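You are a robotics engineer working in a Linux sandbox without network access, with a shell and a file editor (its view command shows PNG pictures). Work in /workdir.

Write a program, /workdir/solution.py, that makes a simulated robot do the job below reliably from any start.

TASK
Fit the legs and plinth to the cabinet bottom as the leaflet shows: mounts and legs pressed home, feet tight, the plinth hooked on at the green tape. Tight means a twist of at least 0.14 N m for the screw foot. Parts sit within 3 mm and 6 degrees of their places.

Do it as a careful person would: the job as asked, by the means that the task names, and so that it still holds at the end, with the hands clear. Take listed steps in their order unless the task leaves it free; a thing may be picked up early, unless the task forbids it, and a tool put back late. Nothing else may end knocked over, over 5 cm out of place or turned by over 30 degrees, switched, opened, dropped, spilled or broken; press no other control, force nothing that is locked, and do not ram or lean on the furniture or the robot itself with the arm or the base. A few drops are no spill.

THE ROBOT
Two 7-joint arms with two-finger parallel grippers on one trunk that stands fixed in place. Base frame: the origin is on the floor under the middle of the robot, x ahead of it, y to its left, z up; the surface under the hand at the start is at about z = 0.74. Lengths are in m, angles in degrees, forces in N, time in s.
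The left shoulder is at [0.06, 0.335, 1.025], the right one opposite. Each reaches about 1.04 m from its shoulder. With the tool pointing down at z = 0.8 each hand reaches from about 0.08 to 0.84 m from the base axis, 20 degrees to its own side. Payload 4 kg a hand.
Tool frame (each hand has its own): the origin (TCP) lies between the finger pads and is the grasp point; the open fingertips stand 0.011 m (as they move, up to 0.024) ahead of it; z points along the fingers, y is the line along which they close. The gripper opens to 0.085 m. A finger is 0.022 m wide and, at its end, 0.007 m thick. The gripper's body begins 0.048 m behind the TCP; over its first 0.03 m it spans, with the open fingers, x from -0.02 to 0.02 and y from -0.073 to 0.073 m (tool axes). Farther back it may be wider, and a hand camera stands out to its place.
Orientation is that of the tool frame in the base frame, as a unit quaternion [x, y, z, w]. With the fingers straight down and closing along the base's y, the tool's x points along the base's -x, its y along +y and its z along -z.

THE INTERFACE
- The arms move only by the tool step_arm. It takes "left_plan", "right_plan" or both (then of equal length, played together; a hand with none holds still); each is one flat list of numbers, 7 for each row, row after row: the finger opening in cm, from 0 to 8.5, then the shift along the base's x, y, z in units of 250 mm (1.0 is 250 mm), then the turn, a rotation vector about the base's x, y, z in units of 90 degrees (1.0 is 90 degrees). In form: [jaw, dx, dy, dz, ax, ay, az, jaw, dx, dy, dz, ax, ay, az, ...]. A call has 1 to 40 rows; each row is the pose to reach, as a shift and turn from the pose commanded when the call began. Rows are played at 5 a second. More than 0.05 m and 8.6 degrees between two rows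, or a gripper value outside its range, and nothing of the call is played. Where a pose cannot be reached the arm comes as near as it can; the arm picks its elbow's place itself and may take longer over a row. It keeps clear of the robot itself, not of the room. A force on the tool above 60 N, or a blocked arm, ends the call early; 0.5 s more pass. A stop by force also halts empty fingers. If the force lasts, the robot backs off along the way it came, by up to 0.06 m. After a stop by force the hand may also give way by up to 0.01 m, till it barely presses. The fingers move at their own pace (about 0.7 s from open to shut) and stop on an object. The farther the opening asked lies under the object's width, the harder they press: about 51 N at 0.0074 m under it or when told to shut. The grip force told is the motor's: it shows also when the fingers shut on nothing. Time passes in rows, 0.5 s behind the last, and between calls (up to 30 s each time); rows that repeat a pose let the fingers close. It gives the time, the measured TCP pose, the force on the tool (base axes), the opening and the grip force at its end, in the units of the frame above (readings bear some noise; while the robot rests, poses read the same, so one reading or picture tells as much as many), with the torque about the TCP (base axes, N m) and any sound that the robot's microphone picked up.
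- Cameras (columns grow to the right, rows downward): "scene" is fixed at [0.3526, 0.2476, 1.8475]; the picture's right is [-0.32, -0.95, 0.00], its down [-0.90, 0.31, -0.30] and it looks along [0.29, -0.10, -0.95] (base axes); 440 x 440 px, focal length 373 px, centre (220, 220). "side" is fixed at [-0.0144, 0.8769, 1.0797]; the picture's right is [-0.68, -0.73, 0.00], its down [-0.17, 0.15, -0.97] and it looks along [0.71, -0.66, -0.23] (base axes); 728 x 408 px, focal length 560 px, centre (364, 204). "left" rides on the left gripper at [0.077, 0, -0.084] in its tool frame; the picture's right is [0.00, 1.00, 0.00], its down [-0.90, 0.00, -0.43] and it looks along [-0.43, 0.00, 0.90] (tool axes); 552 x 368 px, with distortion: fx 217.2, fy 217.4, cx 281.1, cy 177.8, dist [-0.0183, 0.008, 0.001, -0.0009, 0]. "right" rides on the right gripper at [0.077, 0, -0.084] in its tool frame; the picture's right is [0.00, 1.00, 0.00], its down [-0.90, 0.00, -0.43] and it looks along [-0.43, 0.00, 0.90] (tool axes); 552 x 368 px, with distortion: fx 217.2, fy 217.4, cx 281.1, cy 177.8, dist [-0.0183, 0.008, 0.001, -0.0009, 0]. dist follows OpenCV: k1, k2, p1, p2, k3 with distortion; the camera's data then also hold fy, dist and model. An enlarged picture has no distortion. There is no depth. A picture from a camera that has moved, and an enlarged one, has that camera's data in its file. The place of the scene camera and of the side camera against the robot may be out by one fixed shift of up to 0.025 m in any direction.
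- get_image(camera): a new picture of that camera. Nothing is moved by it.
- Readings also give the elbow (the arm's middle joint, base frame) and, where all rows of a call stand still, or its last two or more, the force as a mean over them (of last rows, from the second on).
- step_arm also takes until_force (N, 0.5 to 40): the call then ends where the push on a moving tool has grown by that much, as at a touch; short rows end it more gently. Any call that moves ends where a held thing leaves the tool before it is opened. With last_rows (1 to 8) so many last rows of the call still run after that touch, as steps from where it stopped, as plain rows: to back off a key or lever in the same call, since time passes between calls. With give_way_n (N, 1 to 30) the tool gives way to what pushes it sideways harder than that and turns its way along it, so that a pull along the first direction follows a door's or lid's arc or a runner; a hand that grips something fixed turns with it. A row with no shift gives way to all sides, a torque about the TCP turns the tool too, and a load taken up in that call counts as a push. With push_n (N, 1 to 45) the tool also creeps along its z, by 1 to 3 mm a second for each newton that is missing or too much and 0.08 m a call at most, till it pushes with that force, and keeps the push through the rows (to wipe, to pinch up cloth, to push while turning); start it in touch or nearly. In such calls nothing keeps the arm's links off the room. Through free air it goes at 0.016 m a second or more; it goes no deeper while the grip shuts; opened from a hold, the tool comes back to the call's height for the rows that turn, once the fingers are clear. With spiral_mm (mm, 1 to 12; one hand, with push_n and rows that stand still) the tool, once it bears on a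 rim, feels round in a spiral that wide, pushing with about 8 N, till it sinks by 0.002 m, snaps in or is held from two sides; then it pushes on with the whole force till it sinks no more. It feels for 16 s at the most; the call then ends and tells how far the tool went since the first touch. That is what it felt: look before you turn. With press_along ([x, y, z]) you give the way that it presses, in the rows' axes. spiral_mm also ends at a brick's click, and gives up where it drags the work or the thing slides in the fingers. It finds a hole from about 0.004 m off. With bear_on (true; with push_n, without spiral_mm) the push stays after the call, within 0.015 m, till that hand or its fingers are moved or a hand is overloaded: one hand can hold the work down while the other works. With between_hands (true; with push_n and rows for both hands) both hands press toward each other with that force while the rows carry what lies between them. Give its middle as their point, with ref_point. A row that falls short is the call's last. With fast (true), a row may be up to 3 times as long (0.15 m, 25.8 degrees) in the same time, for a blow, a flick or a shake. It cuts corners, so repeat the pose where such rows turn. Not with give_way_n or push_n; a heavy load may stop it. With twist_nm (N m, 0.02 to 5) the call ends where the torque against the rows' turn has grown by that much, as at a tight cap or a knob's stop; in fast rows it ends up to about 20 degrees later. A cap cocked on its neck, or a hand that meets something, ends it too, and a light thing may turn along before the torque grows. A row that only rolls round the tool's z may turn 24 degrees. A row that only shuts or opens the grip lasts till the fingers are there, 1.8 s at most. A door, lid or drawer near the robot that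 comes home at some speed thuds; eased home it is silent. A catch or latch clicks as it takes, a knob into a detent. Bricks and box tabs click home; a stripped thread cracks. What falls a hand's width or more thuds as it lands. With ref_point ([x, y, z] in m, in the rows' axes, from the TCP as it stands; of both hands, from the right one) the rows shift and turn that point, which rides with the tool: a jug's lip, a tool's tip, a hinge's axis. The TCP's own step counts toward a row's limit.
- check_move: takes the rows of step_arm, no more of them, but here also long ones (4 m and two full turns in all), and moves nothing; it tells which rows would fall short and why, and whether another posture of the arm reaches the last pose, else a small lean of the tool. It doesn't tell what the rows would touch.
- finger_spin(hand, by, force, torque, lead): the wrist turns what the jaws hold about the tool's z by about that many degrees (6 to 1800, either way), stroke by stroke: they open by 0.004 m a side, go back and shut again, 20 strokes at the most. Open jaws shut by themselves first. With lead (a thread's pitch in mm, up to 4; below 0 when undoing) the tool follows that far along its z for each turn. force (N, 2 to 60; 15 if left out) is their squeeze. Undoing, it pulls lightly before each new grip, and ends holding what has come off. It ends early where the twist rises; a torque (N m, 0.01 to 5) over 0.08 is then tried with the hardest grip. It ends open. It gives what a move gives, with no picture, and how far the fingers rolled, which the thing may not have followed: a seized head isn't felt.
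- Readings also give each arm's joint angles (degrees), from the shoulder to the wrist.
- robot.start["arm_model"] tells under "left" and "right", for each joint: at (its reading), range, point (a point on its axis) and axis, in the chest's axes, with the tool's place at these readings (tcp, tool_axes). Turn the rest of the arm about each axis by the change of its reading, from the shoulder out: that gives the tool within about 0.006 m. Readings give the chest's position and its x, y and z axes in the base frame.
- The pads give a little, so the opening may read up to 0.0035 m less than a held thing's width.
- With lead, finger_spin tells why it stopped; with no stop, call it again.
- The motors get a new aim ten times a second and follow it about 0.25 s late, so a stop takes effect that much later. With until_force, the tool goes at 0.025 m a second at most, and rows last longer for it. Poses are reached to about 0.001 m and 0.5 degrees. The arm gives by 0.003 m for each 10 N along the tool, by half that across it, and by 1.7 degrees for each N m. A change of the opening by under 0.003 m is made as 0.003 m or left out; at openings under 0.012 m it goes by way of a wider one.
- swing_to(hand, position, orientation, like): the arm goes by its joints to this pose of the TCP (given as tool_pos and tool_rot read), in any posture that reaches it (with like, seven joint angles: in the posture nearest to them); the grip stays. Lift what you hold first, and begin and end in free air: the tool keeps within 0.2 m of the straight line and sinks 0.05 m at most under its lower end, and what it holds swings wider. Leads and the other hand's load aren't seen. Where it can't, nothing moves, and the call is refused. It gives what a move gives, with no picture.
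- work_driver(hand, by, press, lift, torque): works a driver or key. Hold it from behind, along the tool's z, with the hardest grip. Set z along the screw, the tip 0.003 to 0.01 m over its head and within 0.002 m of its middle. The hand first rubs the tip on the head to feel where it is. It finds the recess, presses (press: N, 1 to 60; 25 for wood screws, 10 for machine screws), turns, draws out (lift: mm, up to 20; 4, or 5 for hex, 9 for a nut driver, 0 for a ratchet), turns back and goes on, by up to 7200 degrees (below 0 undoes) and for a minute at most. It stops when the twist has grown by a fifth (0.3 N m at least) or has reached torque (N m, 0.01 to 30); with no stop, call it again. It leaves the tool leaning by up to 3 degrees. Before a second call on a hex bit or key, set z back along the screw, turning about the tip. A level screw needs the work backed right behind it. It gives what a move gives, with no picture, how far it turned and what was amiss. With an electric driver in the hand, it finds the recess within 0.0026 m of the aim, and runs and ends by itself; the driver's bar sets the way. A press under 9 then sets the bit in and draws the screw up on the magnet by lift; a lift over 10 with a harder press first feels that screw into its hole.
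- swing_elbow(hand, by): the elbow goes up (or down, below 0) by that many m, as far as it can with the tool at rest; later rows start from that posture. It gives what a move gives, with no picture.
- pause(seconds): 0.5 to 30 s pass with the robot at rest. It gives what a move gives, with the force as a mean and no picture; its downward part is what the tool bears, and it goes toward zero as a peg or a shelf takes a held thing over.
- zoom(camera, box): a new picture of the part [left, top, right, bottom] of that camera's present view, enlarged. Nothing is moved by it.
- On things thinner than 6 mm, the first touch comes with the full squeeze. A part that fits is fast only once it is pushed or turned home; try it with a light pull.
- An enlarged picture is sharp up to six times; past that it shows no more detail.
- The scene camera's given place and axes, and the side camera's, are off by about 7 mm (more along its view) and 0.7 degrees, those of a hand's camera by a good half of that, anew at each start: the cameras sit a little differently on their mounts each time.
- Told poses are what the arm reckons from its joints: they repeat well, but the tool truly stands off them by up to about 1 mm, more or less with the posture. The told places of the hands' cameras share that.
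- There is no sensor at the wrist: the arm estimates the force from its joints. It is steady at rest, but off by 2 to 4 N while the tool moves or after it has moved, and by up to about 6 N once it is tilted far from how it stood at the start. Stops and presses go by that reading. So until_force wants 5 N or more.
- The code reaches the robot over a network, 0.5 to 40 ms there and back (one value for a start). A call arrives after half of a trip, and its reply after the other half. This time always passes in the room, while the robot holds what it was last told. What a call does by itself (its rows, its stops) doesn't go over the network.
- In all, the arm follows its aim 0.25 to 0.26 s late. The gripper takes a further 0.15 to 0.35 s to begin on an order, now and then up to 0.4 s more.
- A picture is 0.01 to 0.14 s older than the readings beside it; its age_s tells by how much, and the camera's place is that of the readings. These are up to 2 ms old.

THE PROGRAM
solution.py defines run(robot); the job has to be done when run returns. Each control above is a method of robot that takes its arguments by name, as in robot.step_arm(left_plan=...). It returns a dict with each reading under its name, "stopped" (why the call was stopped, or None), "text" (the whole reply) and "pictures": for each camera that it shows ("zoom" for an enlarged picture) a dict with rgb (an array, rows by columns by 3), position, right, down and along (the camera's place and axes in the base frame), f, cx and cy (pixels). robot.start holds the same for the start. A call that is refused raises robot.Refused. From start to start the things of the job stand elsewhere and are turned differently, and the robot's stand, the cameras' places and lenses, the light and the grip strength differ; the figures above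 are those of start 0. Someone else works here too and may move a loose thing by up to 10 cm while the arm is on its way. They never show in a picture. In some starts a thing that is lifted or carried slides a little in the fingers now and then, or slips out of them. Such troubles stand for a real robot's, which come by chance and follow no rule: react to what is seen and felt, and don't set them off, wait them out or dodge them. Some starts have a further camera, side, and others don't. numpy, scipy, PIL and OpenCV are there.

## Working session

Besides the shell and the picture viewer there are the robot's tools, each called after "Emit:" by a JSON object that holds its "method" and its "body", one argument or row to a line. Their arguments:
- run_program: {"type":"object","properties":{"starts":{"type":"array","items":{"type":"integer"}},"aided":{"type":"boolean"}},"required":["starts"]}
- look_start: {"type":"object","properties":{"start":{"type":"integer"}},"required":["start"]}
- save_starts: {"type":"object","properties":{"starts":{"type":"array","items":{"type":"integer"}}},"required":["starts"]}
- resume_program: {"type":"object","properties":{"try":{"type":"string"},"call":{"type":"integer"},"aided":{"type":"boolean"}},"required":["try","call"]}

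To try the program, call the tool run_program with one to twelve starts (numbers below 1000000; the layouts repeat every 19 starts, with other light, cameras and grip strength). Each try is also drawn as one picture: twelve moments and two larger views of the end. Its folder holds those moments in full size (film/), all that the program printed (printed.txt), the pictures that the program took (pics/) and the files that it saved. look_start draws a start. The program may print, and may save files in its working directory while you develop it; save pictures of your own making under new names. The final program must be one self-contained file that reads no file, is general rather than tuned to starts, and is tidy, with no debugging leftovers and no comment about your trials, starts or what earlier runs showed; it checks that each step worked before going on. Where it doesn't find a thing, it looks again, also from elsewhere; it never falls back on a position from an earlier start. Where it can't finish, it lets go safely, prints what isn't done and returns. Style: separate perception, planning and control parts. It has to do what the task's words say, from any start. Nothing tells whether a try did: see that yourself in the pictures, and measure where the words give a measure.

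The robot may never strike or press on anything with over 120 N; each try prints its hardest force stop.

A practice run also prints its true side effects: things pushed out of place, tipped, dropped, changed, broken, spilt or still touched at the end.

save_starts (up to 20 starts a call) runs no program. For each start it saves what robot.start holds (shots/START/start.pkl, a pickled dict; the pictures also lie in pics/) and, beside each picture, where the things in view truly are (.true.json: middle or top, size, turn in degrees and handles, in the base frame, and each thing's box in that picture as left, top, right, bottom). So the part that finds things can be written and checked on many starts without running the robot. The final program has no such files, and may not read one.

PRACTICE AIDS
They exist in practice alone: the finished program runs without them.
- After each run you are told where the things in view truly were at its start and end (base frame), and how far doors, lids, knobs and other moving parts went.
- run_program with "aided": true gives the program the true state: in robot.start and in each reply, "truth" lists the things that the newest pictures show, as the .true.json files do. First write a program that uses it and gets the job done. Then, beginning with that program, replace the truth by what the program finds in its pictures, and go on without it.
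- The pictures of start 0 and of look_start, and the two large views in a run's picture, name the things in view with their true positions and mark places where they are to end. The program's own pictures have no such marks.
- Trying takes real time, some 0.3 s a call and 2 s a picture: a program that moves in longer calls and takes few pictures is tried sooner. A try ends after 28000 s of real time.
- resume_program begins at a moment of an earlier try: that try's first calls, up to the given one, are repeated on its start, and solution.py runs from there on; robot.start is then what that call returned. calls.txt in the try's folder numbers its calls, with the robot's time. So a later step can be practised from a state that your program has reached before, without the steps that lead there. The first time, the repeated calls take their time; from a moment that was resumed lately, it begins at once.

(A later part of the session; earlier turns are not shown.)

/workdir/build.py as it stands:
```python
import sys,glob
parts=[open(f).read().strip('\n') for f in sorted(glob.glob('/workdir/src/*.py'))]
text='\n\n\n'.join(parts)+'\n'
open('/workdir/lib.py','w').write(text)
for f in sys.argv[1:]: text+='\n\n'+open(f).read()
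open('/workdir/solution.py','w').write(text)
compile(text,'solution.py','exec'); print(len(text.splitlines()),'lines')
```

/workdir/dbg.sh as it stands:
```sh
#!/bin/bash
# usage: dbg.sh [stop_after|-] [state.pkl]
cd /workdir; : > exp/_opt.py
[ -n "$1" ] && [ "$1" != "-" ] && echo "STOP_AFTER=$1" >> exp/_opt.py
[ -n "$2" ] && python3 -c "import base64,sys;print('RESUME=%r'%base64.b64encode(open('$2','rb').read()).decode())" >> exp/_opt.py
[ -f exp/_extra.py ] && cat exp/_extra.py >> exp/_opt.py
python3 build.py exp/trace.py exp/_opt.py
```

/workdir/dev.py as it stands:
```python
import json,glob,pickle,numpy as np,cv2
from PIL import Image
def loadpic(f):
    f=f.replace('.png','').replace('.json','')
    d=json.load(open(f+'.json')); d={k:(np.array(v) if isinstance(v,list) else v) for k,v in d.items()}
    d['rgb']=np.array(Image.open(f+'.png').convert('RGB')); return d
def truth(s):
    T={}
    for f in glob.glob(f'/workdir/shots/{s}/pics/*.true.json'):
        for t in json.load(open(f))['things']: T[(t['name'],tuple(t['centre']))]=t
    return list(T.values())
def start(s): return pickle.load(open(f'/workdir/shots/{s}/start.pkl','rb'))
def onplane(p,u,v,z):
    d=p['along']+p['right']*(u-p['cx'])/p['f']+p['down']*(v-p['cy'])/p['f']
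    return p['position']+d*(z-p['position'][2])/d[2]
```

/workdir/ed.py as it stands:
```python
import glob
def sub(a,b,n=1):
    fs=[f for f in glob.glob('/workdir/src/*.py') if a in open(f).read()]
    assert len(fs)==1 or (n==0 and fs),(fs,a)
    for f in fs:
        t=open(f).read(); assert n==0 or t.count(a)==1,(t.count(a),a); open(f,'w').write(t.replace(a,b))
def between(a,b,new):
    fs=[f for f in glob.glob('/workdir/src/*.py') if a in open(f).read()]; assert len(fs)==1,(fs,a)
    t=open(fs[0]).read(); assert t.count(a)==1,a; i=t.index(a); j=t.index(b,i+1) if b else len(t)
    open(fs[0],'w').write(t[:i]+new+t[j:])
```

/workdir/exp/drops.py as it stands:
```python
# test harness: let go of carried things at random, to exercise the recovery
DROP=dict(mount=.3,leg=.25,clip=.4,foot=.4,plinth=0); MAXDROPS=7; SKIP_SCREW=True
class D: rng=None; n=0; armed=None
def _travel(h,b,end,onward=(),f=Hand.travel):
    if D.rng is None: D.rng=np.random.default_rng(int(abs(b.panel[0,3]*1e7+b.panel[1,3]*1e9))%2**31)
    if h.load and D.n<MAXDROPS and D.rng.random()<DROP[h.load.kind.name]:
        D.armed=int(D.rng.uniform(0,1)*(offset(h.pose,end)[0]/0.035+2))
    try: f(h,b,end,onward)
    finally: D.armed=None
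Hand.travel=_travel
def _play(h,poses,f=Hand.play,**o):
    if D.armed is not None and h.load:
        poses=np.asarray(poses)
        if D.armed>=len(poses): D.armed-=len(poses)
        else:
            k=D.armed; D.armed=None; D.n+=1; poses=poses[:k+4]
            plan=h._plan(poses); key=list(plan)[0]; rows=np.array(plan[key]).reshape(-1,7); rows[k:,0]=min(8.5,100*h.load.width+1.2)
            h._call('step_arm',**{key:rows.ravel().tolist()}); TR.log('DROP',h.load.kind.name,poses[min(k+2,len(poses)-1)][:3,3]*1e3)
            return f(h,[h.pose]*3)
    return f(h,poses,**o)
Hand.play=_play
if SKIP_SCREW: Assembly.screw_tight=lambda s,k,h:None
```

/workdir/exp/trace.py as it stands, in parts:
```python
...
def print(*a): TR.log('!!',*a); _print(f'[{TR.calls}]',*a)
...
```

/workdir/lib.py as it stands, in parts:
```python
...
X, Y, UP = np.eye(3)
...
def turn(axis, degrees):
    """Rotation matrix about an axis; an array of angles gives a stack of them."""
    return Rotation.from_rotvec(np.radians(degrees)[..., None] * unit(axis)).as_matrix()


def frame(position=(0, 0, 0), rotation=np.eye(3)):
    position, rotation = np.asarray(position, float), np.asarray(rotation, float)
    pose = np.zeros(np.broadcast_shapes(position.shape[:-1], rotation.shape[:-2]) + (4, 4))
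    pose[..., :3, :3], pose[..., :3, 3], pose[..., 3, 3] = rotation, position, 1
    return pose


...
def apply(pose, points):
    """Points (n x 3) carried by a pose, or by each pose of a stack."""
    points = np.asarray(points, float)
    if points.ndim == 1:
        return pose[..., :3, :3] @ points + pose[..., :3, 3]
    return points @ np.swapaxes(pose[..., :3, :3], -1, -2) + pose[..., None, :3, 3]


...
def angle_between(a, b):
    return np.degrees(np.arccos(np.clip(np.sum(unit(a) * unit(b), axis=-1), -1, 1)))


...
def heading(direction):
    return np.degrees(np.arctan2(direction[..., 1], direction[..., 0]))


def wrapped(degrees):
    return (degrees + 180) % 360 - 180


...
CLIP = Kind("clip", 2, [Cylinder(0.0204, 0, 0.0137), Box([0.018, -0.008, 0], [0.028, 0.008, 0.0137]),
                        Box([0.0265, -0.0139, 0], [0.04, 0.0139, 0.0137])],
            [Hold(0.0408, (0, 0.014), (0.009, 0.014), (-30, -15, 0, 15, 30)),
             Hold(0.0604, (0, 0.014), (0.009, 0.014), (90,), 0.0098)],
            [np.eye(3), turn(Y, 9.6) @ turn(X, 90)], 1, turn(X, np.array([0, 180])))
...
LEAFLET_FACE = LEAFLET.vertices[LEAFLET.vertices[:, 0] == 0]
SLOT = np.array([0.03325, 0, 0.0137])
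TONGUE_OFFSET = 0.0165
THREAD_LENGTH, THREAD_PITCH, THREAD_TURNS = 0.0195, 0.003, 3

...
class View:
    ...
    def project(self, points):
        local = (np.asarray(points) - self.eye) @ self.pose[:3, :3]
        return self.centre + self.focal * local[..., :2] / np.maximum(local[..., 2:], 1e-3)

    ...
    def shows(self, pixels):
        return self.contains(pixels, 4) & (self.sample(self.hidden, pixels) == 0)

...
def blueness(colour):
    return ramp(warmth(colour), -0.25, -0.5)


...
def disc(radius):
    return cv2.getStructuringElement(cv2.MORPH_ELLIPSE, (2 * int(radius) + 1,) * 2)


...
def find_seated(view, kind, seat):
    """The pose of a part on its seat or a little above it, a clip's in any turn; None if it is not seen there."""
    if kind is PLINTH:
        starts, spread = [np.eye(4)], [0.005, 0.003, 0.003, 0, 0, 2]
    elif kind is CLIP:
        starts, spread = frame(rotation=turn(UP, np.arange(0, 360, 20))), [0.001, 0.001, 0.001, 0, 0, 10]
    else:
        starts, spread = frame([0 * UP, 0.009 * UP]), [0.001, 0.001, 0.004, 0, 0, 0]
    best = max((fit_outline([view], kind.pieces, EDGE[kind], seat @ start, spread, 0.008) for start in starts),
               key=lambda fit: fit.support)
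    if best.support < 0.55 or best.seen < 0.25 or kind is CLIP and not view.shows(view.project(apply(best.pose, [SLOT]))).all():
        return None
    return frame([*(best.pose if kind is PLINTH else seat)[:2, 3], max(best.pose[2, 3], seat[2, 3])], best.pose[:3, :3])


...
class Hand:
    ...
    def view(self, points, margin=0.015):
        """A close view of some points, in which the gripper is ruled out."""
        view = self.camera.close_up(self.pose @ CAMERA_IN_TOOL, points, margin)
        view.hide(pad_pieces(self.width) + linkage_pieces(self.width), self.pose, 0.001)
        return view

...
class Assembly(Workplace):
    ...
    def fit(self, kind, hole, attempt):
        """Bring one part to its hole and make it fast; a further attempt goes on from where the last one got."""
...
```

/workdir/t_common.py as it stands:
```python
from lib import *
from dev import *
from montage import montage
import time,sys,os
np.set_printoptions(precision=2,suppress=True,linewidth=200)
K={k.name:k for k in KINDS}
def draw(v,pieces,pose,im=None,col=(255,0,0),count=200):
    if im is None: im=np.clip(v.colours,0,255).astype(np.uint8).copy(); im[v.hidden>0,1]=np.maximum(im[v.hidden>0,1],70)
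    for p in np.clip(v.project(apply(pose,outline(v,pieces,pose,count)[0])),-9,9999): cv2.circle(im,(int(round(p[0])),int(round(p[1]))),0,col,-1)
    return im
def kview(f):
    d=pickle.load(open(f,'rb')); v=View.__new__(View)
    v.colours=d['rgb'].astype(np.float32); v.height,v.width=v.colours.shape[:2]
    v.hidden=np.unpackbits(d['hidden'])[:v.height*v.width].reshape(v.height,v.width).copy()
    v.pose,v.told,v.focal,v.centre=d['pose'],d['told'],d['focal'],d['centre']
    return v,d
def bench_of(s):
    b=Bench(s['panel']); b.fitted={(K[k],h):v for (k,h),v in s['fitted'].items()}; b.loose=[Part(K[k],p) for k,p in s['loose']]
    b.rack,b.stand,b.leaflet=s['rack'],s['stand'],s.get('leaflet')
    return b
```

```bash
cd /workdir && cat > e.py <<'E'
from ed import *
sub('''        starts, spread = frame(rotation=turn(UP, np.arange(0, 360, 20))), [0.001, 0.001, 0.001, 0, 0, 10]
''','''        starts, spread = frame(rotation=turn(UP, np.arange(0, 360, 20))), [0.001, 0.001, 0.001, 0, 0, 10]
        view.hidden[cv2.dilate(blueness(view.colours), disc(4)) > 0.5] = 0
''')
sub('''               key=lambda fit: fit.support)
    if best.support < 0.55 or best.seen < 0.25 or kind is CLIP and not view.shows(view.project(apply(best.pose, [SLOT]))).all():
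        return None
''','''               key=lambda fit: (fit.support - 0.3) * fit.seen)
    telling = view.shows(view.project(apply(best.pose, SLOT_CORNERS))).all() if kind is CLIP else best.seen > 0.25
    if best.support < 0.55 or not telling:
        return None
''')
sub('''SLOT = np.array([0.03325, 0, 0.0137])
''','''SLOT = np.array([0.03325, 0, 0.0137])
SLOT_CORNERS = SLOT + [[0.0067, -0.0139, 0], [0.0067, 0.0139, 0]]
''')
E
python3 e.py; python3 build.py; cat > t_seat.py <<'E'
from t_common import *
import glob
def true_clip(d,seat):
    T=[t for t in d['truth'] if t['name']=='plinth clip']
    if not T: return None
    t=min(T,key=lambda t:np.linalg.norm(np.array(t['centre'])-seat[:3,3]))
    return t if np.linalg.norm(np.array(t['centre'])-seat[:3,3])<.03 else None
n=0;E=[]
for f in sorted(sum([glob.glob(f'runs/{a}*/k*_seated.pkl') for a in sys.argv[1:]],[])):
    v,d=kview(f)
    seat=d['believed']; p=find_seated(v,K[d['kind']],seat); n+=1
    if d['kind']!='clip':
        if p is None: print(f[5:-11],d['kind'],None)
        continue
    t=true_clip(d,seat)
    e=None if p is None or t is None else wrapped(heading(p[:3,0])-t['yaw'])
    if e is not None: E.append(e)
    if e is None or abs(e)>1.3: print(f[5:-11],'none' if p is None else 'found',e,t and t['yaw'], 'elev %.0f'%(90-angle_between(v.eye-seat[:3,3],UP)),'az %.0f'%wrapped(heading(v.eye-seat[:3,3])-heading(seat[:3,0])))
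print(n,len(E),np.std(E))
E
time OMP_NUM_THREADS=1 python3 t_seat.py 026 023 025 018
```

```text
2207 lines
018_start0/k0764 none None -165.0 elev 66 az 65
018_start10/k0145 mount None
018_start10/k0150 mount None
018_start10/k0156 mount None
018_start10/k0256 leg None
018_start10/k0261 leg None
018_start10/k0270 leg None
018_start12/k0220 leg None
018_start12/k0229 leg None
018_start12/k0238 leg None
018_start14/k0143 mount None
018_start14/k0148 mount None
018_start14/k0154 mount None
018_start14/k0306 leg None
018_start14/k0311 leg None
018_start14/k0317 leg None
018_start2/k0757 none None 38.0 elev 82 az 15
018_start2/k0762 none None 38.0 elev 65 az -44
018_start2/k0789 none None -3.0 elev 65 az -44
018_start8/k0449 none None None elev 82 az -3
018_start8/k0454 none None None elev 68 az 82
018_start8/k0460 none None None elev 74 az -151
023_start41/k0821 none None -170.0 elev 83 az 16
025_start60/k0608 found None None elev 84 az 19
026_start48/k0880 none None -80.0 elev 68 az -119
026_start48/k0921 none None -89.0 elev 68 az -119
026_start69/k0901 none None -55.0 elev 65 az -104
026_start69/k0934 none None -55.0 elev 65 az -104
026_start69/k0967 none None -55.0 elev 65 az -104
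026_start69/k1000 none None -55.0 elev 65 az -104
026_start69/k1033 none None -55.0 elev 65 az -104
026_start69/k1066 none None -55.0 elev 65 az -104
026_start72/k0812 none None -83.0 elev 65 az -169
026_start72/k0844 none None -83.0 elev 65 az -169
026_start72/k0895 none None -88.0 elev 65 az -170
288 218 0.3019570726099321
real	0m28.792s
user	0m28.088s
sys	0m0.164s
```

```bash
cd /workdir && ./dbg.sh - runs/026_start69/state0871.pkl
```

```text
2363 lines
```

Emit:
{"method": "resume_program", "body": {
  "try": "026_start69",
  "call": 871,
  "aided": true
}}

```text
start 69: the program ran to its end; ended at 1601 s after 78 calls; force stops 0; side effects: none; picture: runs/027_start69/film.png
truly, at the start (base frame, m): cabinet bottom panel middle [0.654, 0.154, 0.749], turned -92.0 degrees; plinth clip middle [0.462, -0.026, 0.747], turned -55.0 degrees; plinth clip middle [0.652, -0.157, 0.747], turned 175.0 degrees; plinth board middle [0.641, -0.298, 0.808], turned -84.0 degrees; leg mount middle [0.489, 0.438, 0.76], turned 104.0 degrees; cabinet leg middle [0.449, 0.523, 0.756], turned 47.0 degrees; screw foot middle [0.509, -0.121, 0.756], turned -109.0 degrees; leg mount middle [0.61, 0.508, 0.76], turned 6.0 degrees; cabinet leg middle [0.566, 0.615, 0.756], turned 30.0 degrees; screw foot middle [0.543, -0.207, 0.756], turned -81.0 degrees; leg mount middle [0.713, 0.424, 0.764], turned -91.0 degrees; cabinet leg middle [0.669, 0.633, 0.756], turned 78.0 degrees; screw foot middle [0.729, -0.134, 0.756], turned -87.0 degrees; leg mount middle [0.799, 0.423, 0.764], turned -91.0 degrees; cabinet leg middle [0.846, 0.563, 0.756], turned 163.0 degrees; screw foot middle [0.824, -0.213, 0.756], turned 26.0 degrees
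truly, at the end (base frame, m): cabinet bottom panel middle [0.632, 0.141, 0.749], turned -101.0 degrees; plinth clip middle [0.516, -0.003, 0.793], turned -101.0 degrees; plinth clip middle [0.682, -0.037, 0.793], turned -102.0 degrees; plinth board middle [0.592, -0.054, 0.82], turned -101.0 degrees; leg mount middle [0.746, 0.277, 0.766], turned -169.0 degrees; cabinet leg middle [0.746, 0.277, 0.823], turned 94.0 degrees; screw foot middle [0.746, 0.277, 0.88], turned -75.0 degrees; leg mount middle [0.685, -0.027, 0.766], turned -49.0 degrees; cabinet leg middle [0.518, 0.006, 0.823], turned -62.0 degrees; screw foot middle [0.518, 0.006, 0.88], turned 117.0 degrees; leg mount middle [0.518, 0.006, 0.766], turned 108.0 degrees; cabinet leg middle [0.579, 0.31, 0.823], turned 81.0 degrees; screw foot middle [0.685, -0.027, 0.88], turned -128.0 degrees; leg mount middle [0.579, 0.31, 0.766], turned 169.0 degrees; cabinet leg middle [0.685, -0.027, 0.823], turned 92.0 degrees; screw foot middle [0.579, 0.31, 0.88], turned 91.0 degrees
```

```bash
cd /workdir && cp exp/drops.py exp/_extra.py && ./dbg.sh
```

```text
2384 lines
```

Emit:
{"method": "run_program", "body": {
  "starts": [58,62,65,73,74,75,76,77,78,79],
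  "aided": true
}}

```text
start 58: the program ran to its end; ended at 1391 s after 967 calls; force stops 0; side effects: none; picture: runs/028_start58/film.png
truly, at the start (base frame, m): cabinet bottom panel middle [0.667, 0.307, 0.749], turned -94.0 degrees; plinth clip middle [0.873, 0.005, 0.747], turned -112.0 degrees; plinth clip middle [0.502, 0.008, 0.747], turned -148.0 degrees; plinth board middle [0.694, -0.117, 0.808], turned -90.0 degrees; leg mount middle [0.51, 0.59, 0.764], turned -90.0 degrees; cabinet leg middle [0.519, 0.804, 0.756], turned 95.0 degrees; screw foot middle [0.501, -0.084, 0.756], turned -15.0 degrees; leg mount middle [0.596, 0.59, 0.764], turned -90.0 degrees; cabinet leg middle [0.622, 0.677, 0.756], turned -57.0 degrees; screw foot middle [0.592, -0.043, 0.756], turned 76.0 degrees; leg mount middle [0.682, 0.59, 0.764], turned -90.0 degrees; cabinet leg middle [0.619, 0.785, 0.756], turned 113.0 degrees; screw foot middle [0.694, 0.009, 0.756], turned -95.0 degrees; leg mount middle [0.9, 0.671, 0.76], turned -125.0 degrees; cabinet leg middle [0.741, 0.699, 0.756], turned -158.0 degrees; screw foot middle [0.703, -0.214, 0.756], turned -100.0 degrees
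truly, at the end (base frame, m): cabinet bottom panel middle [0.665, 0.313, 0.749], turned -95.0 degrees; plinth clip middle [0.567, 0.156, 0.793], turned -92.0 degrees; plinth clip middle [0.736, 0.142, 0.793], turned -94.0 degrees; plinth board middle [0.648, 0.113, 0.82], turned -95.0 degrees; leg mount middle [0.762, 0.46, 0.766], turned 40.0 degrees; cabinet leg middle [0.762, 0.46, 0.823], turned 128.0 degrees; screw foot middle [0.567, 0.166, 0.889], turned 28.0 degrees; leg mount middle [0.737, 0.152, 0.766], turned -109.0 degrees; cabinet leg middle [0.737, 0.152, 0.823], turned 84.0 degrees; screw foot middle [0.762, 0.46, 0.889], turned 116.0 degrees; leg mount middle [0.567, 0.166, 0.766], turned -79.0 degrees; cabinet leg middle [0.593, 0.474, 0.823], turned -162.0 degrees; screw foot middle [0.737, 0.152, 0.889], turned -83.0 degrees; leg mount middle [0.593, 0.474, 0.766], turned -129.0 degrees; cabinet leg middle [0.567, 0.166, 0.823], turned 68.0 degrees; screw foot middle [0.593, 0.474, 0.889], turned -131.0 degrees
[157] Trouble: the mount slipped out of the fingers.
[227] Trouble: the mount slipped out of the fingers.
[360] Trouble: the leg slipped out of the fingers.
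[457] Trouble: the leg slipped out of the fingers.
[500] Trouble: the leg slipped out of the fingers.
[621] Trouble: the clip slipped out of the fingers.
[690] Trouble: the clip slipped out of the fingers.
[865] Trouble: the foot is not where it was.

start 62: the program ran to its end; ended at 1559 s after 1081 calls; force stops 1, the hardest at 60 N; side effects: none; picture: runs/028_start62/film.png
truly, at the start (base frame, m): cabinet bottom panel middle [0.654, 0.118, 0.749], turned -91.0 degrees; plinth clip middle [0.496, -0.326, 0.747], turned 5.0 degrees; plinth clip middle [0.791, -0.267, 0.747], turned 7.0 degrees; plinth board middle [0.681, -0.333, 0.808], turned -93.0 degrees; leg mount middle [0.49, 0.392, 0.764], turned -91.0 degrees; cabinet leg middle [0.522, 0.53, 0.756], turned 34.0 degrees; screw foot middle [0.56, -0.203, 0.756], turned -83.0 degrees; leg mount middle [0.576, 0.391, 0.764], turned -91.0 degrees; cabinet leg middle [0.691, 0.473, 0.756], turned 178.0 degrees; screw foot middle [0.696, -0.444, 0.756], turned -119.0 degrees; leg mount middle [0.662, 0.389, 0.764], turned -91.0 degrees; cabinet leg middle [0.666, 0.621, 0.756], turned 88.0 degrees; screw foot middle [0.669, -0.159, 0.756], turned -17.0 degrees; leg mount middle [0.826, 0.424, 0.76], turned 85.0 degrees; cabinet leg middle [0.925, 0.448, 0.756], turned 67.0 degrees; screw foot middle [0.768, -0.185, 0.756], turned -64.0 degrees
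truly, at the end (base frame, m): cabinet bottom panel middle [0.655, 0.116, 0.749], turned -90.0 degrees; plinth clip middle [0.738, -0.05, 0.793], turned -90.0 degrees; plinth clip middle [0.569, -0.048, 0.793], turned -92.0 degrees; plinth board middle [0.653, -0.084, 0.82], turned -90.0 degrees; leg mount middle [0.571, 0.272, 0.766], turned 31.0 degrees; cabinet leg middle [0.741, 0.271, 0.823], turned 122.0 degrees; screw foot middle [0.741, 0.271, 0.889], turned -34.0 degrees; leg mount middle [0.569, -0.038, 0.766], turned -131.0 degrees; cabinet leg middle [0.569, -0.038, 0.823], turned 79.0 degrees; screw foot middle [0.569, -0.038, 0.889], turned -104.0 degrees; leg mount middle [0.741, 0.271, 0.766], turned 21.0 degrees; cabinet leg middle [0.739, -0.039, 0.823], turned -78.0 degrees; screw foot middle [0.739, -0.039, 0.889], turned -4.0 degrees; leg mount middle [0.739, -0.039, 0.766], turned 55.0 degrees; cabinet leg middle [0.571, 0.272, 0.823], turned -60.0 degrees; screw foot middle [0.571, 0.272, 0.889], turned -65.0 degrees
[99] Trouble: the mount slipped out of the fingers.
[134] Trouble: the mount slipped out of the fingers.
[203] Trouble: the mount slipped out of the fingers.
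[275] Trouble: the mount slipped out of the fingers.
[317] Trouble: the mount is not where it was.
[497] Trouble: the leg slipped out of the fingers.
[542] Trouble: the leg slipped out of the fingers.
[839] Trouble: the clip slipped out of the fingers.
[874] Trouble: the clip slipped out of the fingers.

start 65: the program ran to its end; ended at 1305 s after 1016 calls; force stops 0; side effects: legs leg4 on the floor; picture: runs/028_start65/film.png
truly, at the start (base frame, m): cabinet bottom panel middle [0.652, 0.237, 0.749], turned -89.0 degrees; plinth clip middle [0.56, -0.115, 0.747], turned 0.0 degrees; plinth clip middle [0.627, -0.316, 0.747], turned 66.0 degrees; plinth board middle [0.634, -0.203, 0.808], turned -92.0 degrees; leg mount middle [0.501, 0.524, 0.764], turned -86.0 degrees; cabinet leg middle [0.595, 0.711, 0.756], turned -134.0 degrees; screw foot middle [0.473, -0.097, 0.756], turned 49.0 degrees; leg mount middle [0.587, 0.53, 0.764], turned -86.0 degrees; cabinet leg middle [0.641, 0.696, 0.756], turned -145.0 degrees; screw foot middle [0.442, 0.001, 0.756], turned 98.0 degrees; leg mount middle [0.672, 0.536, 0.764], turned -86.0 degrees; cabinet leg middle [0.724, 0.653, 0.756], turned 44.0 degrees; screw foot middle [0.628, -0.042, 0.756], turned -100.0 degrees; leg mount middle [0.836, 0.624, 0.76], turned 30.0 degrees; cabinet leg middle [0.805, 0.743, 0.756], turned -30.0 degrees; screw foot middle [0.717, -0.05, 0.756], turned 18.0 degrees
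truly, at the end (base frame, m): cabinet bottom panel middle [0.652, 0.238, 0.749], turned -89.0 degrees; plinth clip middle [0.56, -0.115, 0.747], turned 0.0 degrees; plinth clip middle [0.627, -0.316, 0.747], turned 66.0 degrees; plinth board middle [0.634, -0.203, 0.808], turned -92.0 degrees; leg mount middle [0.734, 0.394, 0.766], turned -69.0 degrees; cabinet leg middle [0.734, 0.394, 0.823], turned 106.0 degrees; screw foot middle [0.473, -0.097, 0.756], turned 49.0 degrees; leg mount middle [0.57, 0.081, 0.766], turned -161.0 degrees; cabinet leg middle [0.57, 0.081, 0.823], turned -167.0 degrees; screw foot middle [0.442, 0.001, 0.756], turned 98.0 degrees; leg mount middle [0.564, 0.391, 0.766], turned 7.0 degrees; cabinet leg middle [0.74, 0.084, 0.823], turned 68.0 degrees; screw foot middle [0.628, -0.042, 0.756], turned -100.0 degrees; leg mount middle [0.74, 0.084, 0.766], turned -47.0 degrees; cabinet leg middle [0.362, 0.387, 0.016], turned 68.0 degrees; screw foot middle [0.717, -0.05, 0.756], turned 18.0 degrees
[130] Trouble: the mount slipped out of the fingers.
[214] Trouble: the leg is not where it was.
[305] Trouble: the leg slipped out of the fingers.
[346] Trouble: the leg slipped out of the fingers.
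[403] Trouble: the leg slipped out of the fingers.
[480] Trouble: the leg slipped out of the fingers.
[581] Trouble: the leg slipped out of the fingers.
[620] Trouble: the leg slipped out of the fingers.
[685] Trouble: no leg is found.
[750] Trouble: no leg is found.
[815] Trouble: no leg is found.
[880] Trouble: no leg is found.
[945] Trouble: no leg is found.
[1010] Trouble: no leg is found.
[1012] Not done: leg at the near hole away from the tape; clip at the far hole at the tape; clip at the near hole at the tape; foot at the far hole at the tape; foot at the far hole away from the tape; foot at the near hole at the tape; foot at the near hole away from the tape; plinth

start 73: the program ran to its end; ended at 1305 s after 910 calls; force stops 0; side effects: none; picture: runs/028_start73/film.png
truly, at the start (base frame, m): cabinet bottom panel middle [0.64, 0.148, 0.749], turned -91.0 degrees; plinth clip middle [0.612, -0.214, 0.747], turned 171.0 degrees; plinth clip middle [0.691, -0.211, 0.747], turned 2.0 degrees; plinth board middle [0.58, -0.286, 0.808], turned -83.0 degrees; leg mount middle [0.476, 0.473, 0.76], turned -92.0 degrees; cabinet leg middle [0.519, 0.558, 0.756], turned 140.0 degrees; screw foot middle [0.509, -0.13, 0.756], turned -125.0 degrees; leg mount middle [0.584, 0.43, 0.764], turned -88.0 degrees; cabinet leg middle [0.62, 0.586, 0.756], turned -119.0 degrees; screw foot middle [0.603, -0.14, 0.756], turned -98.0 degrees; leg mount middle [0.67, 0.432, 0.764], turned -88.0 degrees; cabinet leg middle [0.745, 0.623, 0.756], turned 8.0 degrees; screw foot middle [0.769, -0.154, 0.756], turned 90.0 degrees; leg mount middle [0.907, 0.403, 0.76], turned -54.0 degrees; cabinet leg middle [0.914, 0.603, 0.756], turned -86.0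 degrees; screw foot middle [0.782, -0.261, 0.756], turned 168.0 degrees
truly, at the end (base frame, m): cabinet bottom panel middle [0.641, 0.15, 0.749], turned -91.0 degrees; plinth clip middle [0.724, -0.015, 0.793], turned -90.0 degrees; plinth clip middle [0.553, -0.013, 0.793], turned -91.0 degrees; plinth board middle [0.638, -0.049, 0.82], turned -91.0 degrees; leg mount middle [0.724, -0.005, 0.766], turned 140.0 degrees; cabinet leg middle [0.724, -0.005, 0.823], turned 89.0 degrees; screw foot middle [0.724, -0.005, 0.889], turned 145.0 degrees; leg mount middle [0.727, 0.305, 0.766], turned -90.0 degrees; cabinet leg middle [0.727, 0.305, 0.823], turned 104.0 degrees; screw foot middle [0.727, 0.305, 0.889], turned -1.0 degrees; leg mount middle [0.554, -0.004, 0.766], turned -132.0 degrees; cabinet leg middle [0.554, -0.004, 0.823], turned -72.0 degrees; screw foot middle [0.557, 0.306, 0.889], turned -80.0 degrees; leg mount middle [0.557, 0.306, 0.766], turned -175.0 degrees; cabinet leg middle [0.557, 0.306, 0.823], turned 72.0 degrees; screw foot middle [0.554, -0.004, 0.889], turned 48.0 degrees
[261] Trouble: the leg slipped out of the fingers.
[356] Trouble: the leg slipped out of the fingers.
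[494] Trouble: the foot slipped out of the fingers.
[595] Trouble: the foot slipped out of the fingers.
[629] Trouble: the foot slipped out of the fingers.
[670] Trouble: the foot slipped out of the fingers.
[726] Trouble: the foot slipped out of the fingers.

start 74: the program ran to its end; ended at 1671 s after 1112 calls; force stops 0; side effects: none; picture: runs/028_start74/film.png
truly, at the start (base frame, m): cabinet bottom panel middle [0.636, 0.111, 0.749], turned -89.0 degrees; plinth clip middle [0.505, -0.234, 0.747], turned 44.0 degrees; plinth clip middle [0.698, -0.419, 0.747], turned -82.0 degrees; plinth board middle [0.685, -0.33, 0.808], turned -85.0 degrees; leg mount middle [0.503, 0.434, 0.76], turned 162.0 degrees; cabinet leg middle [0.589, 0.627, 0.756], turned 80.0 degrees; screw foot middle [0.907, -0.218, 0.756], turned -164.0 degrees; leg mount middle [0.593, 0.382, 0.764], turned -90.0 degrees; cabinet leg middle [0.636, 0.481, 0.756], turned 114.0 degrees; screw foot middle [0.597, -0.181, 0.756], turned 1.0 degrees; leg mount middle [0.679, 0.382, 0.764], turned -90.0 degrees; cabinet leg middle [0.709, 0.47, 0.756], turned 141.0 degrees; screw foot middle [0.676, -0.185, 0.756], turned -91.0 degrees; leg mount middle [0.831, 0.407, 0.76], turned -51.0 degrees; cabinet leg middle [0.915, 0.406, 0.756], turned -45.0 degrees; screw foot middle [0.756, -0.158, 0.756], turned 8.0 degrees
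truly, at the end (base frame, m): cabinet bottom panel middle [0.637, 0.11, 0.749], turned -92.0 degrees; plinth clip middle [0.547, -0.052, 0.793], turned -91.0 degrees; plinth clip middle [0.716, -0.057, 0.793], turned -95.0 degrees; plinth board middle [0.631, -0.089, 0.82], turned -92.0 degrees; leg mount middle [0.717, -0.048, 0.766], turned 54.0 degrees; cabinet leg middle [0.547, -0.042, 0.823], turned 17.0 degrees; screw foot middle [0.727, 0.262, 0.889], turned -105.0 degrees; leg mount middle [0.727, 0.262, 0.766], turned 164.0 degrees; cabinet leg middle [0.717, -0.048, 0.823], turned 88.0 degrees; screw foot middle [0.547, -0.042, 0.889], turned 32.0 degrees; leg mount middle [0.547, -0.042, 0.766], turned -90.0 degrees; cabinet leg middle [0.727, 0.262, 0.823], turned 120.0 degrees; screw foot middle [0.557, 0.267, 0.889], turned 67.0 degrees; leg mount middle [0.557, 0.267, 0.766], turned -170.0 degrees; cabinet leg middle [0.557, 0.267, 0.823], turned -53.0 degrees; screw foot middle [0.717, -0.048, 0.889], turned 6.0 degrees
[298] Trouble: the leg slipped out of the fingers.
[338] Trouble: the leg slipped out of the fingers.
[399] Trouble: the leg slipped out of the fingers.
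[442] Trouble: the leg slipped out of the fingers.
[577] Trouble: the leg slipped out of the fingers.
[677] Trouble: the clip slipped out of the fingers.
[754] Trouble: the foot slipped out of the fingers.
[816] Trouble: the foot slipped out of the fingers.
[990] Trouble: the foot does not go on.

start 75: the program ran to its end; ended at 1507 s after 1199 calls; force stops 0; side effects: legs clip1 on the floor; picture: runs/028_start75/film.png
truly, at the start (base frame, m): cabinet bottom panel middle [0.637, 0.167, 0.749], turned -92.0 degrees; plinth clip middle [0.447, 0.121, 0.747], turned 97.0 degrees; plinth clip middle [0.59, -0.2, 0.747], turned 3.0 degrees; plinth board middle [0.596, -0.274, 0.808], turned -92.0 degrees; leg mount middle [0.508, 0.448, 0.764], turned -92.0 degrees; cabinet leg middle [0.51, 0.588, 0.756], turned 105.0 degrees; screw foot middle [0.53, -0.116, 0.756], turned -60.0 degrees; leg mount middle [0.594, 0.445, 0.764], turned -92.0 degrees; cabinet leg middle [0.595, 0.605, 0.756], turned 82.0 degrees; screw foot middle [0.624, -0.384, 0.756], turned 74.0 degrees; leg mount middle [0.68, 0.443, 0.764], turned -92.0 degrees; cabinet leg middle [0.652, 0.556, 0.8], turned -91.0 degrees; screw foot middle [0.67, -0.118, 0.756], turned 24.0 degrees; leg mount middle [0.957, 0.378, 0.76], turned 47.0 degrees; cabinet leg middle [0.788, 0.568, 0.756], turned 154.0 degrees; screw foot middle [0.775, -0.201, 0.756], turned 170.0 degrees
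truly, at the end (base frame, m): cabinet bottom panel middle [0.637, 0.166, 0.749], turned -92.0 degrees; plinth clip middle [0.341, -0.355, 0.007], turned 112.0 degrees; plinth clip middle [0.718, -0.002, 0.793], turned -92.0 degrees; plinth board middle [0.596, -0.274, 0.808], turned -92.0 degrees; leg mount middle [0.548, 0.013, 0.766], turned -22.0 degrees; cabinet leg middle [0.718, 0.008, 0.823], turned 88.0 degrees; screw foot middle [0.53, -0.116, 0.756], turned -60.0 degrees; leg mount middle [0.718, 0.008, 0.766], turned -37.0 degrees; cabinet leg middle [0.557, 0.323, 0.823], turned -103.0 degrees; screw foot middle [0.624, -0.384, 0.756], turned 74.0 degrees; leg mount middle [0.727, 0.318, 0.766], turned -3.0 degrees; cabinet leg middle [0.548, 0.013, 0.823], turned -151.0 degrees; screw foot middle [0.67, -0.118, 0.756], turned 24.0 degrees; leg mount middle [0.557, 0.323, 0.766], turned -29.0 degrees; cabinet leg middle [0.727, 0.318, 0.823], turned 172.0 degrees; screw foot middle [0.775, -0.201, 0.756], turned 170.0 degrees
[71] Trouble: the mount slipped out of the fingers.
[162] Trouble: the mount slipped out of the fingers.
[260] Trouble: the leg slipped out of the fingers.
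[430] Trouble: the leg slipped out of the fingers.
[500] Trouble: the clip slipped out of the fingers.
[600] Trouble: the clip slipped out of the fingers.
[636] Trouble: the clip slipped out of the fingers.
[752] Trouble: no clip is found.
[815] Trouble: no clip is found.
[878] Trouble: no clip is found.
[941] Trouble: no clip is found.
[1004] Trouble: no clip is found.
[1067] Trouble: no clip is found.
[1130] Trouble: no clip is found.
[1193] Trouble: no clip is found.
[1195] Not done: clip at the near hole at the tape; foot at the far hole at the tape; foot at the far hole away from the tape; foot at the near hole at the tape; foot at the near hole away from the tape; plinth

start 76: the program ran to its end; ended at 1679 s after 1291 calls; force stops 0; side effects: legs foot1 on the floor; picture: runs/028_start76/film.png
truly, at the start (base frame, m): cabinet bottom panel middle [0.64, 0.15, 0.749], turned -90.0 degrees; plinth clip middle [0.5, -0.183, 0.747], turned 33.0 degrees; plinth clip middle [0.61, -0.228, 0.747], turned 9.0 degrees; plinth board middle [0.695, -0.312, 0.808], turned -97.0 degrees; leg mount middle [0.51, 0.44, 0.764], turned -90.0 degrees; cabinet leg middle [0.509, 0.519, 0.8], turned -142.0 degrees; screw foot middle [0.449, 0.06, 0.756], turned 10.0 degrees; leg mount middle [0.596, 0.44, 0.764], turned -90.0 degrees; cabinet leg middle [0.571, 0.549, 0.756], turned -98.0 degrees; screw foot middle [0.615, -0.139, 0.756], turned -71.0 degrees; leg mount middle [0.682, 0.44, 0.764], turned -90.0 degrees; cabinet leg middle [0.652, 0.574, 0.756], turned 74.0 degrees; screw foot middle [0.714, -0.146, 0.756], turned 179.0 degrees; leg mount middle [0.823, 0.429, 0.76], turned -95.0 degrees; cabinet leg middle [0.807, 0.61,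 0.756], turned 113.0 degrees; screw foot middle [0.835, -0.146, 0.756], turned -127.0 degrees
truly, at the end (base frame, m): cabinet bottom panel middle [0.64, 0.15, 0.749], turned -90.0 degrees; plinth clip middle [0.725, -0.016, 0.793], turned -90.0 degrees; plinth clip middle [0.556, -0.015, 0.793], turned -90.0 degrees; plinth board middle [0.695, -0.312, 0.808], turned -97.0 degrees; leg mount middle [0.555, -0.005, 0.766], turned -151.0 degrees; cabinet leg middle [0.725, -0.005, 0.823], turned 18.0 degrees; screw foot middle [0.179, 0.665, 0.025], turned -106.0 degrees; leg mount middle [0.555, 0.305, 0.766], turned -120.0 degrees; cabinet leg middle [0.725, 0.305, 0.823], turned 104.0 degrees; screw foot middle [0.555, -0.005, 0.889], turned -75.0 degrees; leg mount middle [0.725, 0.305, 0.766], turned -30.0 degrees; cabinet leg middle [0.555, -0.005, 0.823], turned -16.0 degrees; screw foot middle [0.725, -0.005, 0.889], turned -165.0 degrees; leg mount middle [0.725, -0.005, 0.766], turned 177.0 degrees; cabinet leg middle [0.555, 0.305, 0.823], turned 100.0 degrees; screw foot middle [0.725, 0.305, 0.889], turned 174.0 degrees
[132] Trouble: the mount slipped out of the fingers.
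[166] Trouble: the mount slipped out of the fingers.
[362] Trouble: the leg slipped out of the fingers.
[589] Trouble: the foot slipped out of the fingers.
[623] Trouble: the foot slipped out of the fingers.
[658] Trouble: the foot slipped out of the fingers.
[830] Trouble: no foot is found.
[895] Trouble: no foot is found.
[960] Trouble: no foot is found.
[1025] Trouble: no foot is found.
[1090] Trouble: no foot is found.
[1155] Trouble: no foot is found.
[1220] Trouble: no foot is found.
[1285] Trouble: no foot is found.
[1287] Not done: foot at the near hole away from the tape; plinth

start 77: the program ran to its end; ended at 1465 s after 1148 calls; force stops 0; side effects: legs foot3 on the floor; legs foot4 on the floor; picture: runs/028_start77/film.png
truly, at the start (base frame, m): cabinet bottom panel middle [0.667, 0.307, 0.749], turned -94.0 degrees; plinth clip middle [0.873, 0.005, 0.747], turned -112.0 degrees; plinth clip middle [0.502, 0.008, 0.747], turned -148.0 degrees; plinth board middle [0.694, -0.117, 0.808], turned -90.0 degrees; leg mount middle [0.51, 0.59, 0.764], turned -90.0 degrees; cabinet leg middle [0.519, 0.804, 0.756], turned 95.0 degrees; screw foot middle [0.501, -0.084, 0.756], turned -15.0 degrees; leg mount middle [0.596, 0.59, 0.764], turned -90.0 degrees; cabinet leg middle [0.622, 0.677, 0.756], turned -57.0 degrees; screw foot middle [0.592, -0.043, 0.756], turned 76.0 degrees; leg mount middle [0.682, 0.59, 0.764], turned -90.0 degrees; cabinet leg middle [0.619, 0.785, 0.756], turned 113.0 degrees; screw foot middle [0.694, 0.009, 0.756], turned -95.0 degrees; leg mount middle [0.9, 0.671, 0.76], turned -125.0 degrees; cabinet leg middle [0.741, 0.699, 0.756], turned -158.0 degrees; screw foot middle [0.703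, -0.214, 0.756], turned -100.0 degrees
truly, at the end (base frame, m): cabinet bottom panel middle [0.668, 0.307, 0.749], turned -94.0 degrees; plinth clip middle [0.572, 0.148, 0.793], turned -94.0 degrees; plinth clip middle [0.742, 0.137, 0.793], turned -94.0 degrees; plinth board middle [0.694, -0.117, 0.808], turned -90.0 degrees; leg mount middle [0.763, 0.456, 0.766], turned 39.0 degrees; cabinet leg middle [0.573, 0.159, 0.823], turned 0.0 degrees; screw foot middle [0.763, 0.456, 0.889], turned 171.0 degrees; leg mount middle [0.742, 0.147, 0.766], turned -108.0 degrees; cabinet leg middle [0.742, 0.147, 0.823], turned 85.0 degrees; screw foot middle [0.742, 0.147, 0.889], turned 101.0 degrees; leg mount middle [0.573, 0.159, 0.766], turned -79.0 degrees; cabinet leg middle [0.763, 0.456, 0.823], turned 98.0 degrees; screw foot middle [-0.177, 0.239, 0.025], turned 20.0 degrees; leg mount middle [0.594, 0.468, 0.766], turned 141.0 degrees; cabinet leg middle [0.594, 0.468, 0.823], turned 90.0 degrees; screw foot middle [0.507, -0.12, 0.025], turned 62.0 degrees
[240] Trouble: the leg slipped out of the fingers.
[317] Trouble: the leg slipped out of the fingers.
[487] Trouble: the foot slipped out of the fingers.
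[571] Trouble: the foot slipped out of the fingers.
[646] Trouble: the foot slipped out of the fingers.
[758] Trouble: the foot slipped out of the fingers.
[822] Trouble: no foot is found.
[886] Trouble: no foot is found.
[950] Trouble: no foot is found.
[1014] Trouble: no foot is found.
[1078] Trouble: no foot is found.
[1142] Trouble: no foot is found.
[1144] Not done: foot at the near hole at the tape; foot at the near hole away from the tape; plinth

start 78: the program ran to its end; ended at 1270 s after 855 calls; force stops 1, the hardest at 60 N; side effects: none; picture: runs/028_start78/film.png
truly, at the start (base frame, m): cabinet bottom panel middle [0.652, 0.27, 0.749], turned -92.0 degrees; plinth clip middle [0.505, -0.099, 0.747], turned -176.0 degrees; plinth clip middle [0.652, -0.087, 0.747], turned 5.0 degrees; plinth board middle [0.71, -0.225, 0.808], turned -91.0 degrees; leg mount middle [0.51, 0.54, 0.764], turned -90.0 degrees; cabinet leg middle [0.507, 0.625, 0.756], turned -171.0 degrees; screw foot middle [0.451, 0.027, 0.756], turned 21.0 degrees; leg mount middle [0.596, 0.54, 0.764], turned -90.0 degrees; cabinet leg middle [0.55, 0.721, 0.756], turned -23.0 degrees; screw foot middle [0.547, -0.018, 0.756], turned -123.0 degrees; leg mount middle [0.682, 0.54, 0.764], turned -90.0 degrees; cabinet leg middle [0.675, 0.63, 0.8], turned 174.0 degrees; screw foot middle [0.693, -0.007, 0.756], turned -95.0 degrees; leg mount middle [0.796, 0.586, 0.76], turned -80.0 degrees; cabinet leg middle [0.75, 0.687, 0.756], turned -14.0 degrees; screw foot middle [0.738, -0.153, 0.756], turned 2.0 degrees
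truly, at the end (base frame, m): cabinet bottom panel middle [0.652, 0.265, 0.749], turned -93.0 degrees; plinth clip middle [0.559, 0.104, 0.793], turned -93.0 degrees; plinth clip middle [0.729, 0.096, 0.793], turned -92.0 degrees; plinth board middle [0.642, 0.066, 0.82], turned -92.0 degrees; leg mount middle [0.744, 0.415, 0.766], turned -3.0 degrees; cabinet leg middle [0.574, 0.424, 0.823], turned 80.0 degrees; screw foot middle [0.574, 0.424, 0.889], turned -67.0 degrees; leg mount middle [0.729, 0.106, 0.766], turned 10.0 degrees; cabinet leg middle [0.559, 0.114, 0.823], turned 57.0 degrees; screw foot middle [0.729, 0.106, 0.889], turned -113.0 degrees; leg mount middle [0.559, 0.114, 0.766], turned -17.0 degrees; cabinet leg middle [0.729, 0.106, 0.823], turned 157.0 degrees; screw foot middle [0.744, 0.415, 0.889], turned -81.0 degrees; leg mount middle [0.574, 0.424, 0.766], turned 142.0 degrees; cabinet leg middle [0.744, 0.415, 0.823], turned 103.0 degrees; screw foot middle [0.559, 0.114, 0.889], turned 41.0 degrees
[438] Trouble: the foot slipped out of the fingers.
[499] Trouble: the foot slipped out of the fingers.
[572] Trouble: the foot slipped out of the fingers.
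[609] Trouble: the foot slipped out of the fingers.
[692] Trouble: the foot slipped out of the fingers.
[732] Trouble: the foot slipped out of the fingers.

start 79: the program ran to its end; ended at 1290 s after 1046 calls; force stops 0; side effects: legs clip1 on the floor; picture: runs/028_start79/film.png
truly, at the start (base frame, m): cabinet bottom panel middle [0.648, 0.162, 0.749], turned -86.0 degrees; plinth clip middle [0.487, -0.202, 0.747], turned -17.0 degrees; plinth clip middle [0.889, -0.134, 0.747], turned -155.0 degrees; plinth board middle [0.689, -0.284, 0.808], turned -88.0 degrees; leg mount middle [0.51, 0.44, 0.764], turned -90.0 degrees; cabinet leg middle [0.569, 0.532, 0.756], turned 21.0 degrees; screw foot middle [0.506, -0.12, 0.756], turned -85.0 degrees; leg mount middle [0.596, 0.44, 0.764], turned -90.0 degrees; cabinet leg middle [0.533, 0.633, 0.756], turned 33.0 degrees; screw foot middle [0.672, -0.185, 0.756], turned -83.0 degrees; leg mount middle [0.73, 0.485, 0.76], turned -17.0 degrees; cabinet leg middle [0.711, 0.589, 0.756], turned -109.0 degrees; screw foot middle [0.771, -0.147, 0.756], turned 18.0 degrees; leg mount middle [0.876, 0.47, 0.76], turned 177.0 degrees; cabinet leg middle [0.824, 0.633, 0.756], turned 78.0 degrees; screw foot middle [0.592, -0.384, 0.756], turned -176.0 degrees
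truly, at the end (base frame, m): cabinet bottom panel middle [0.649, 0.161, 0.749], turned -85.0 degrees; plinth clip middle [1.462, -1.11, 0.019], turned -112.0 degrees; plinth clip middle [0.748, 0.003, 0.793], turned -85.0 degrees; plinth board middle [0.689, -0.284, 0.808], turned -88.0 degrees; leg mount middle [0.721, 0.322, 0.766], turned -115.0 degrees; cabinet leg middle [0.721, 0.322, 0.823], turned -180.0 degrees; screw foot middle [0.506, -0.12, 0.756], turned -85.0 degrees; leg mount middle [0.747, 0.014, 0.766], turned -115.0 degrees; cabinet leg middle [0.747, 0.014, 0.823], turned 85.0 degrees; screw foot middle [0.672, -0.185, 0.756], turned -83.0 degrees; leg mount middle [0.578, -0.001, 0.766], turned 149.0 degrees; cabinet leg middle [0.578, -0.001, 0.823], turned 64.0 degrees; screw foot middle [0.771, -0.147, 0.756], turned 18.0 degrees; leg mount middle [0.551, 0.308, 0.766], turned 47.0 degrees; cabinet leg middle [0.551, 0.308, 0.823], turned 80.0 degrees; screw foot middle [0.592, -0.384, 0.756], turned -176.0 degrees
[260] Trouble: the leg slipped out of the fingers.
[422] Trouble: the clip slipped out of the fingers.
[599] Trouble: no clip is found.
[662] Trouble: no clip is found.
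[725] Trouble: no clip is found.
[788] Trouble: no clip is found.
[851] Trouble: no clip is found.
[914] Trouble: no clip is found.
[977] Trouble: no clip is found.
[1040] Trouble: no clip is found.
[1042] Not done: clip at the near hole at the tape; foot at the far hole at the tape; foot at the far hole away from the tape; foot at the near hole at the tape; foot at the near hole away from the tape; plinth
```

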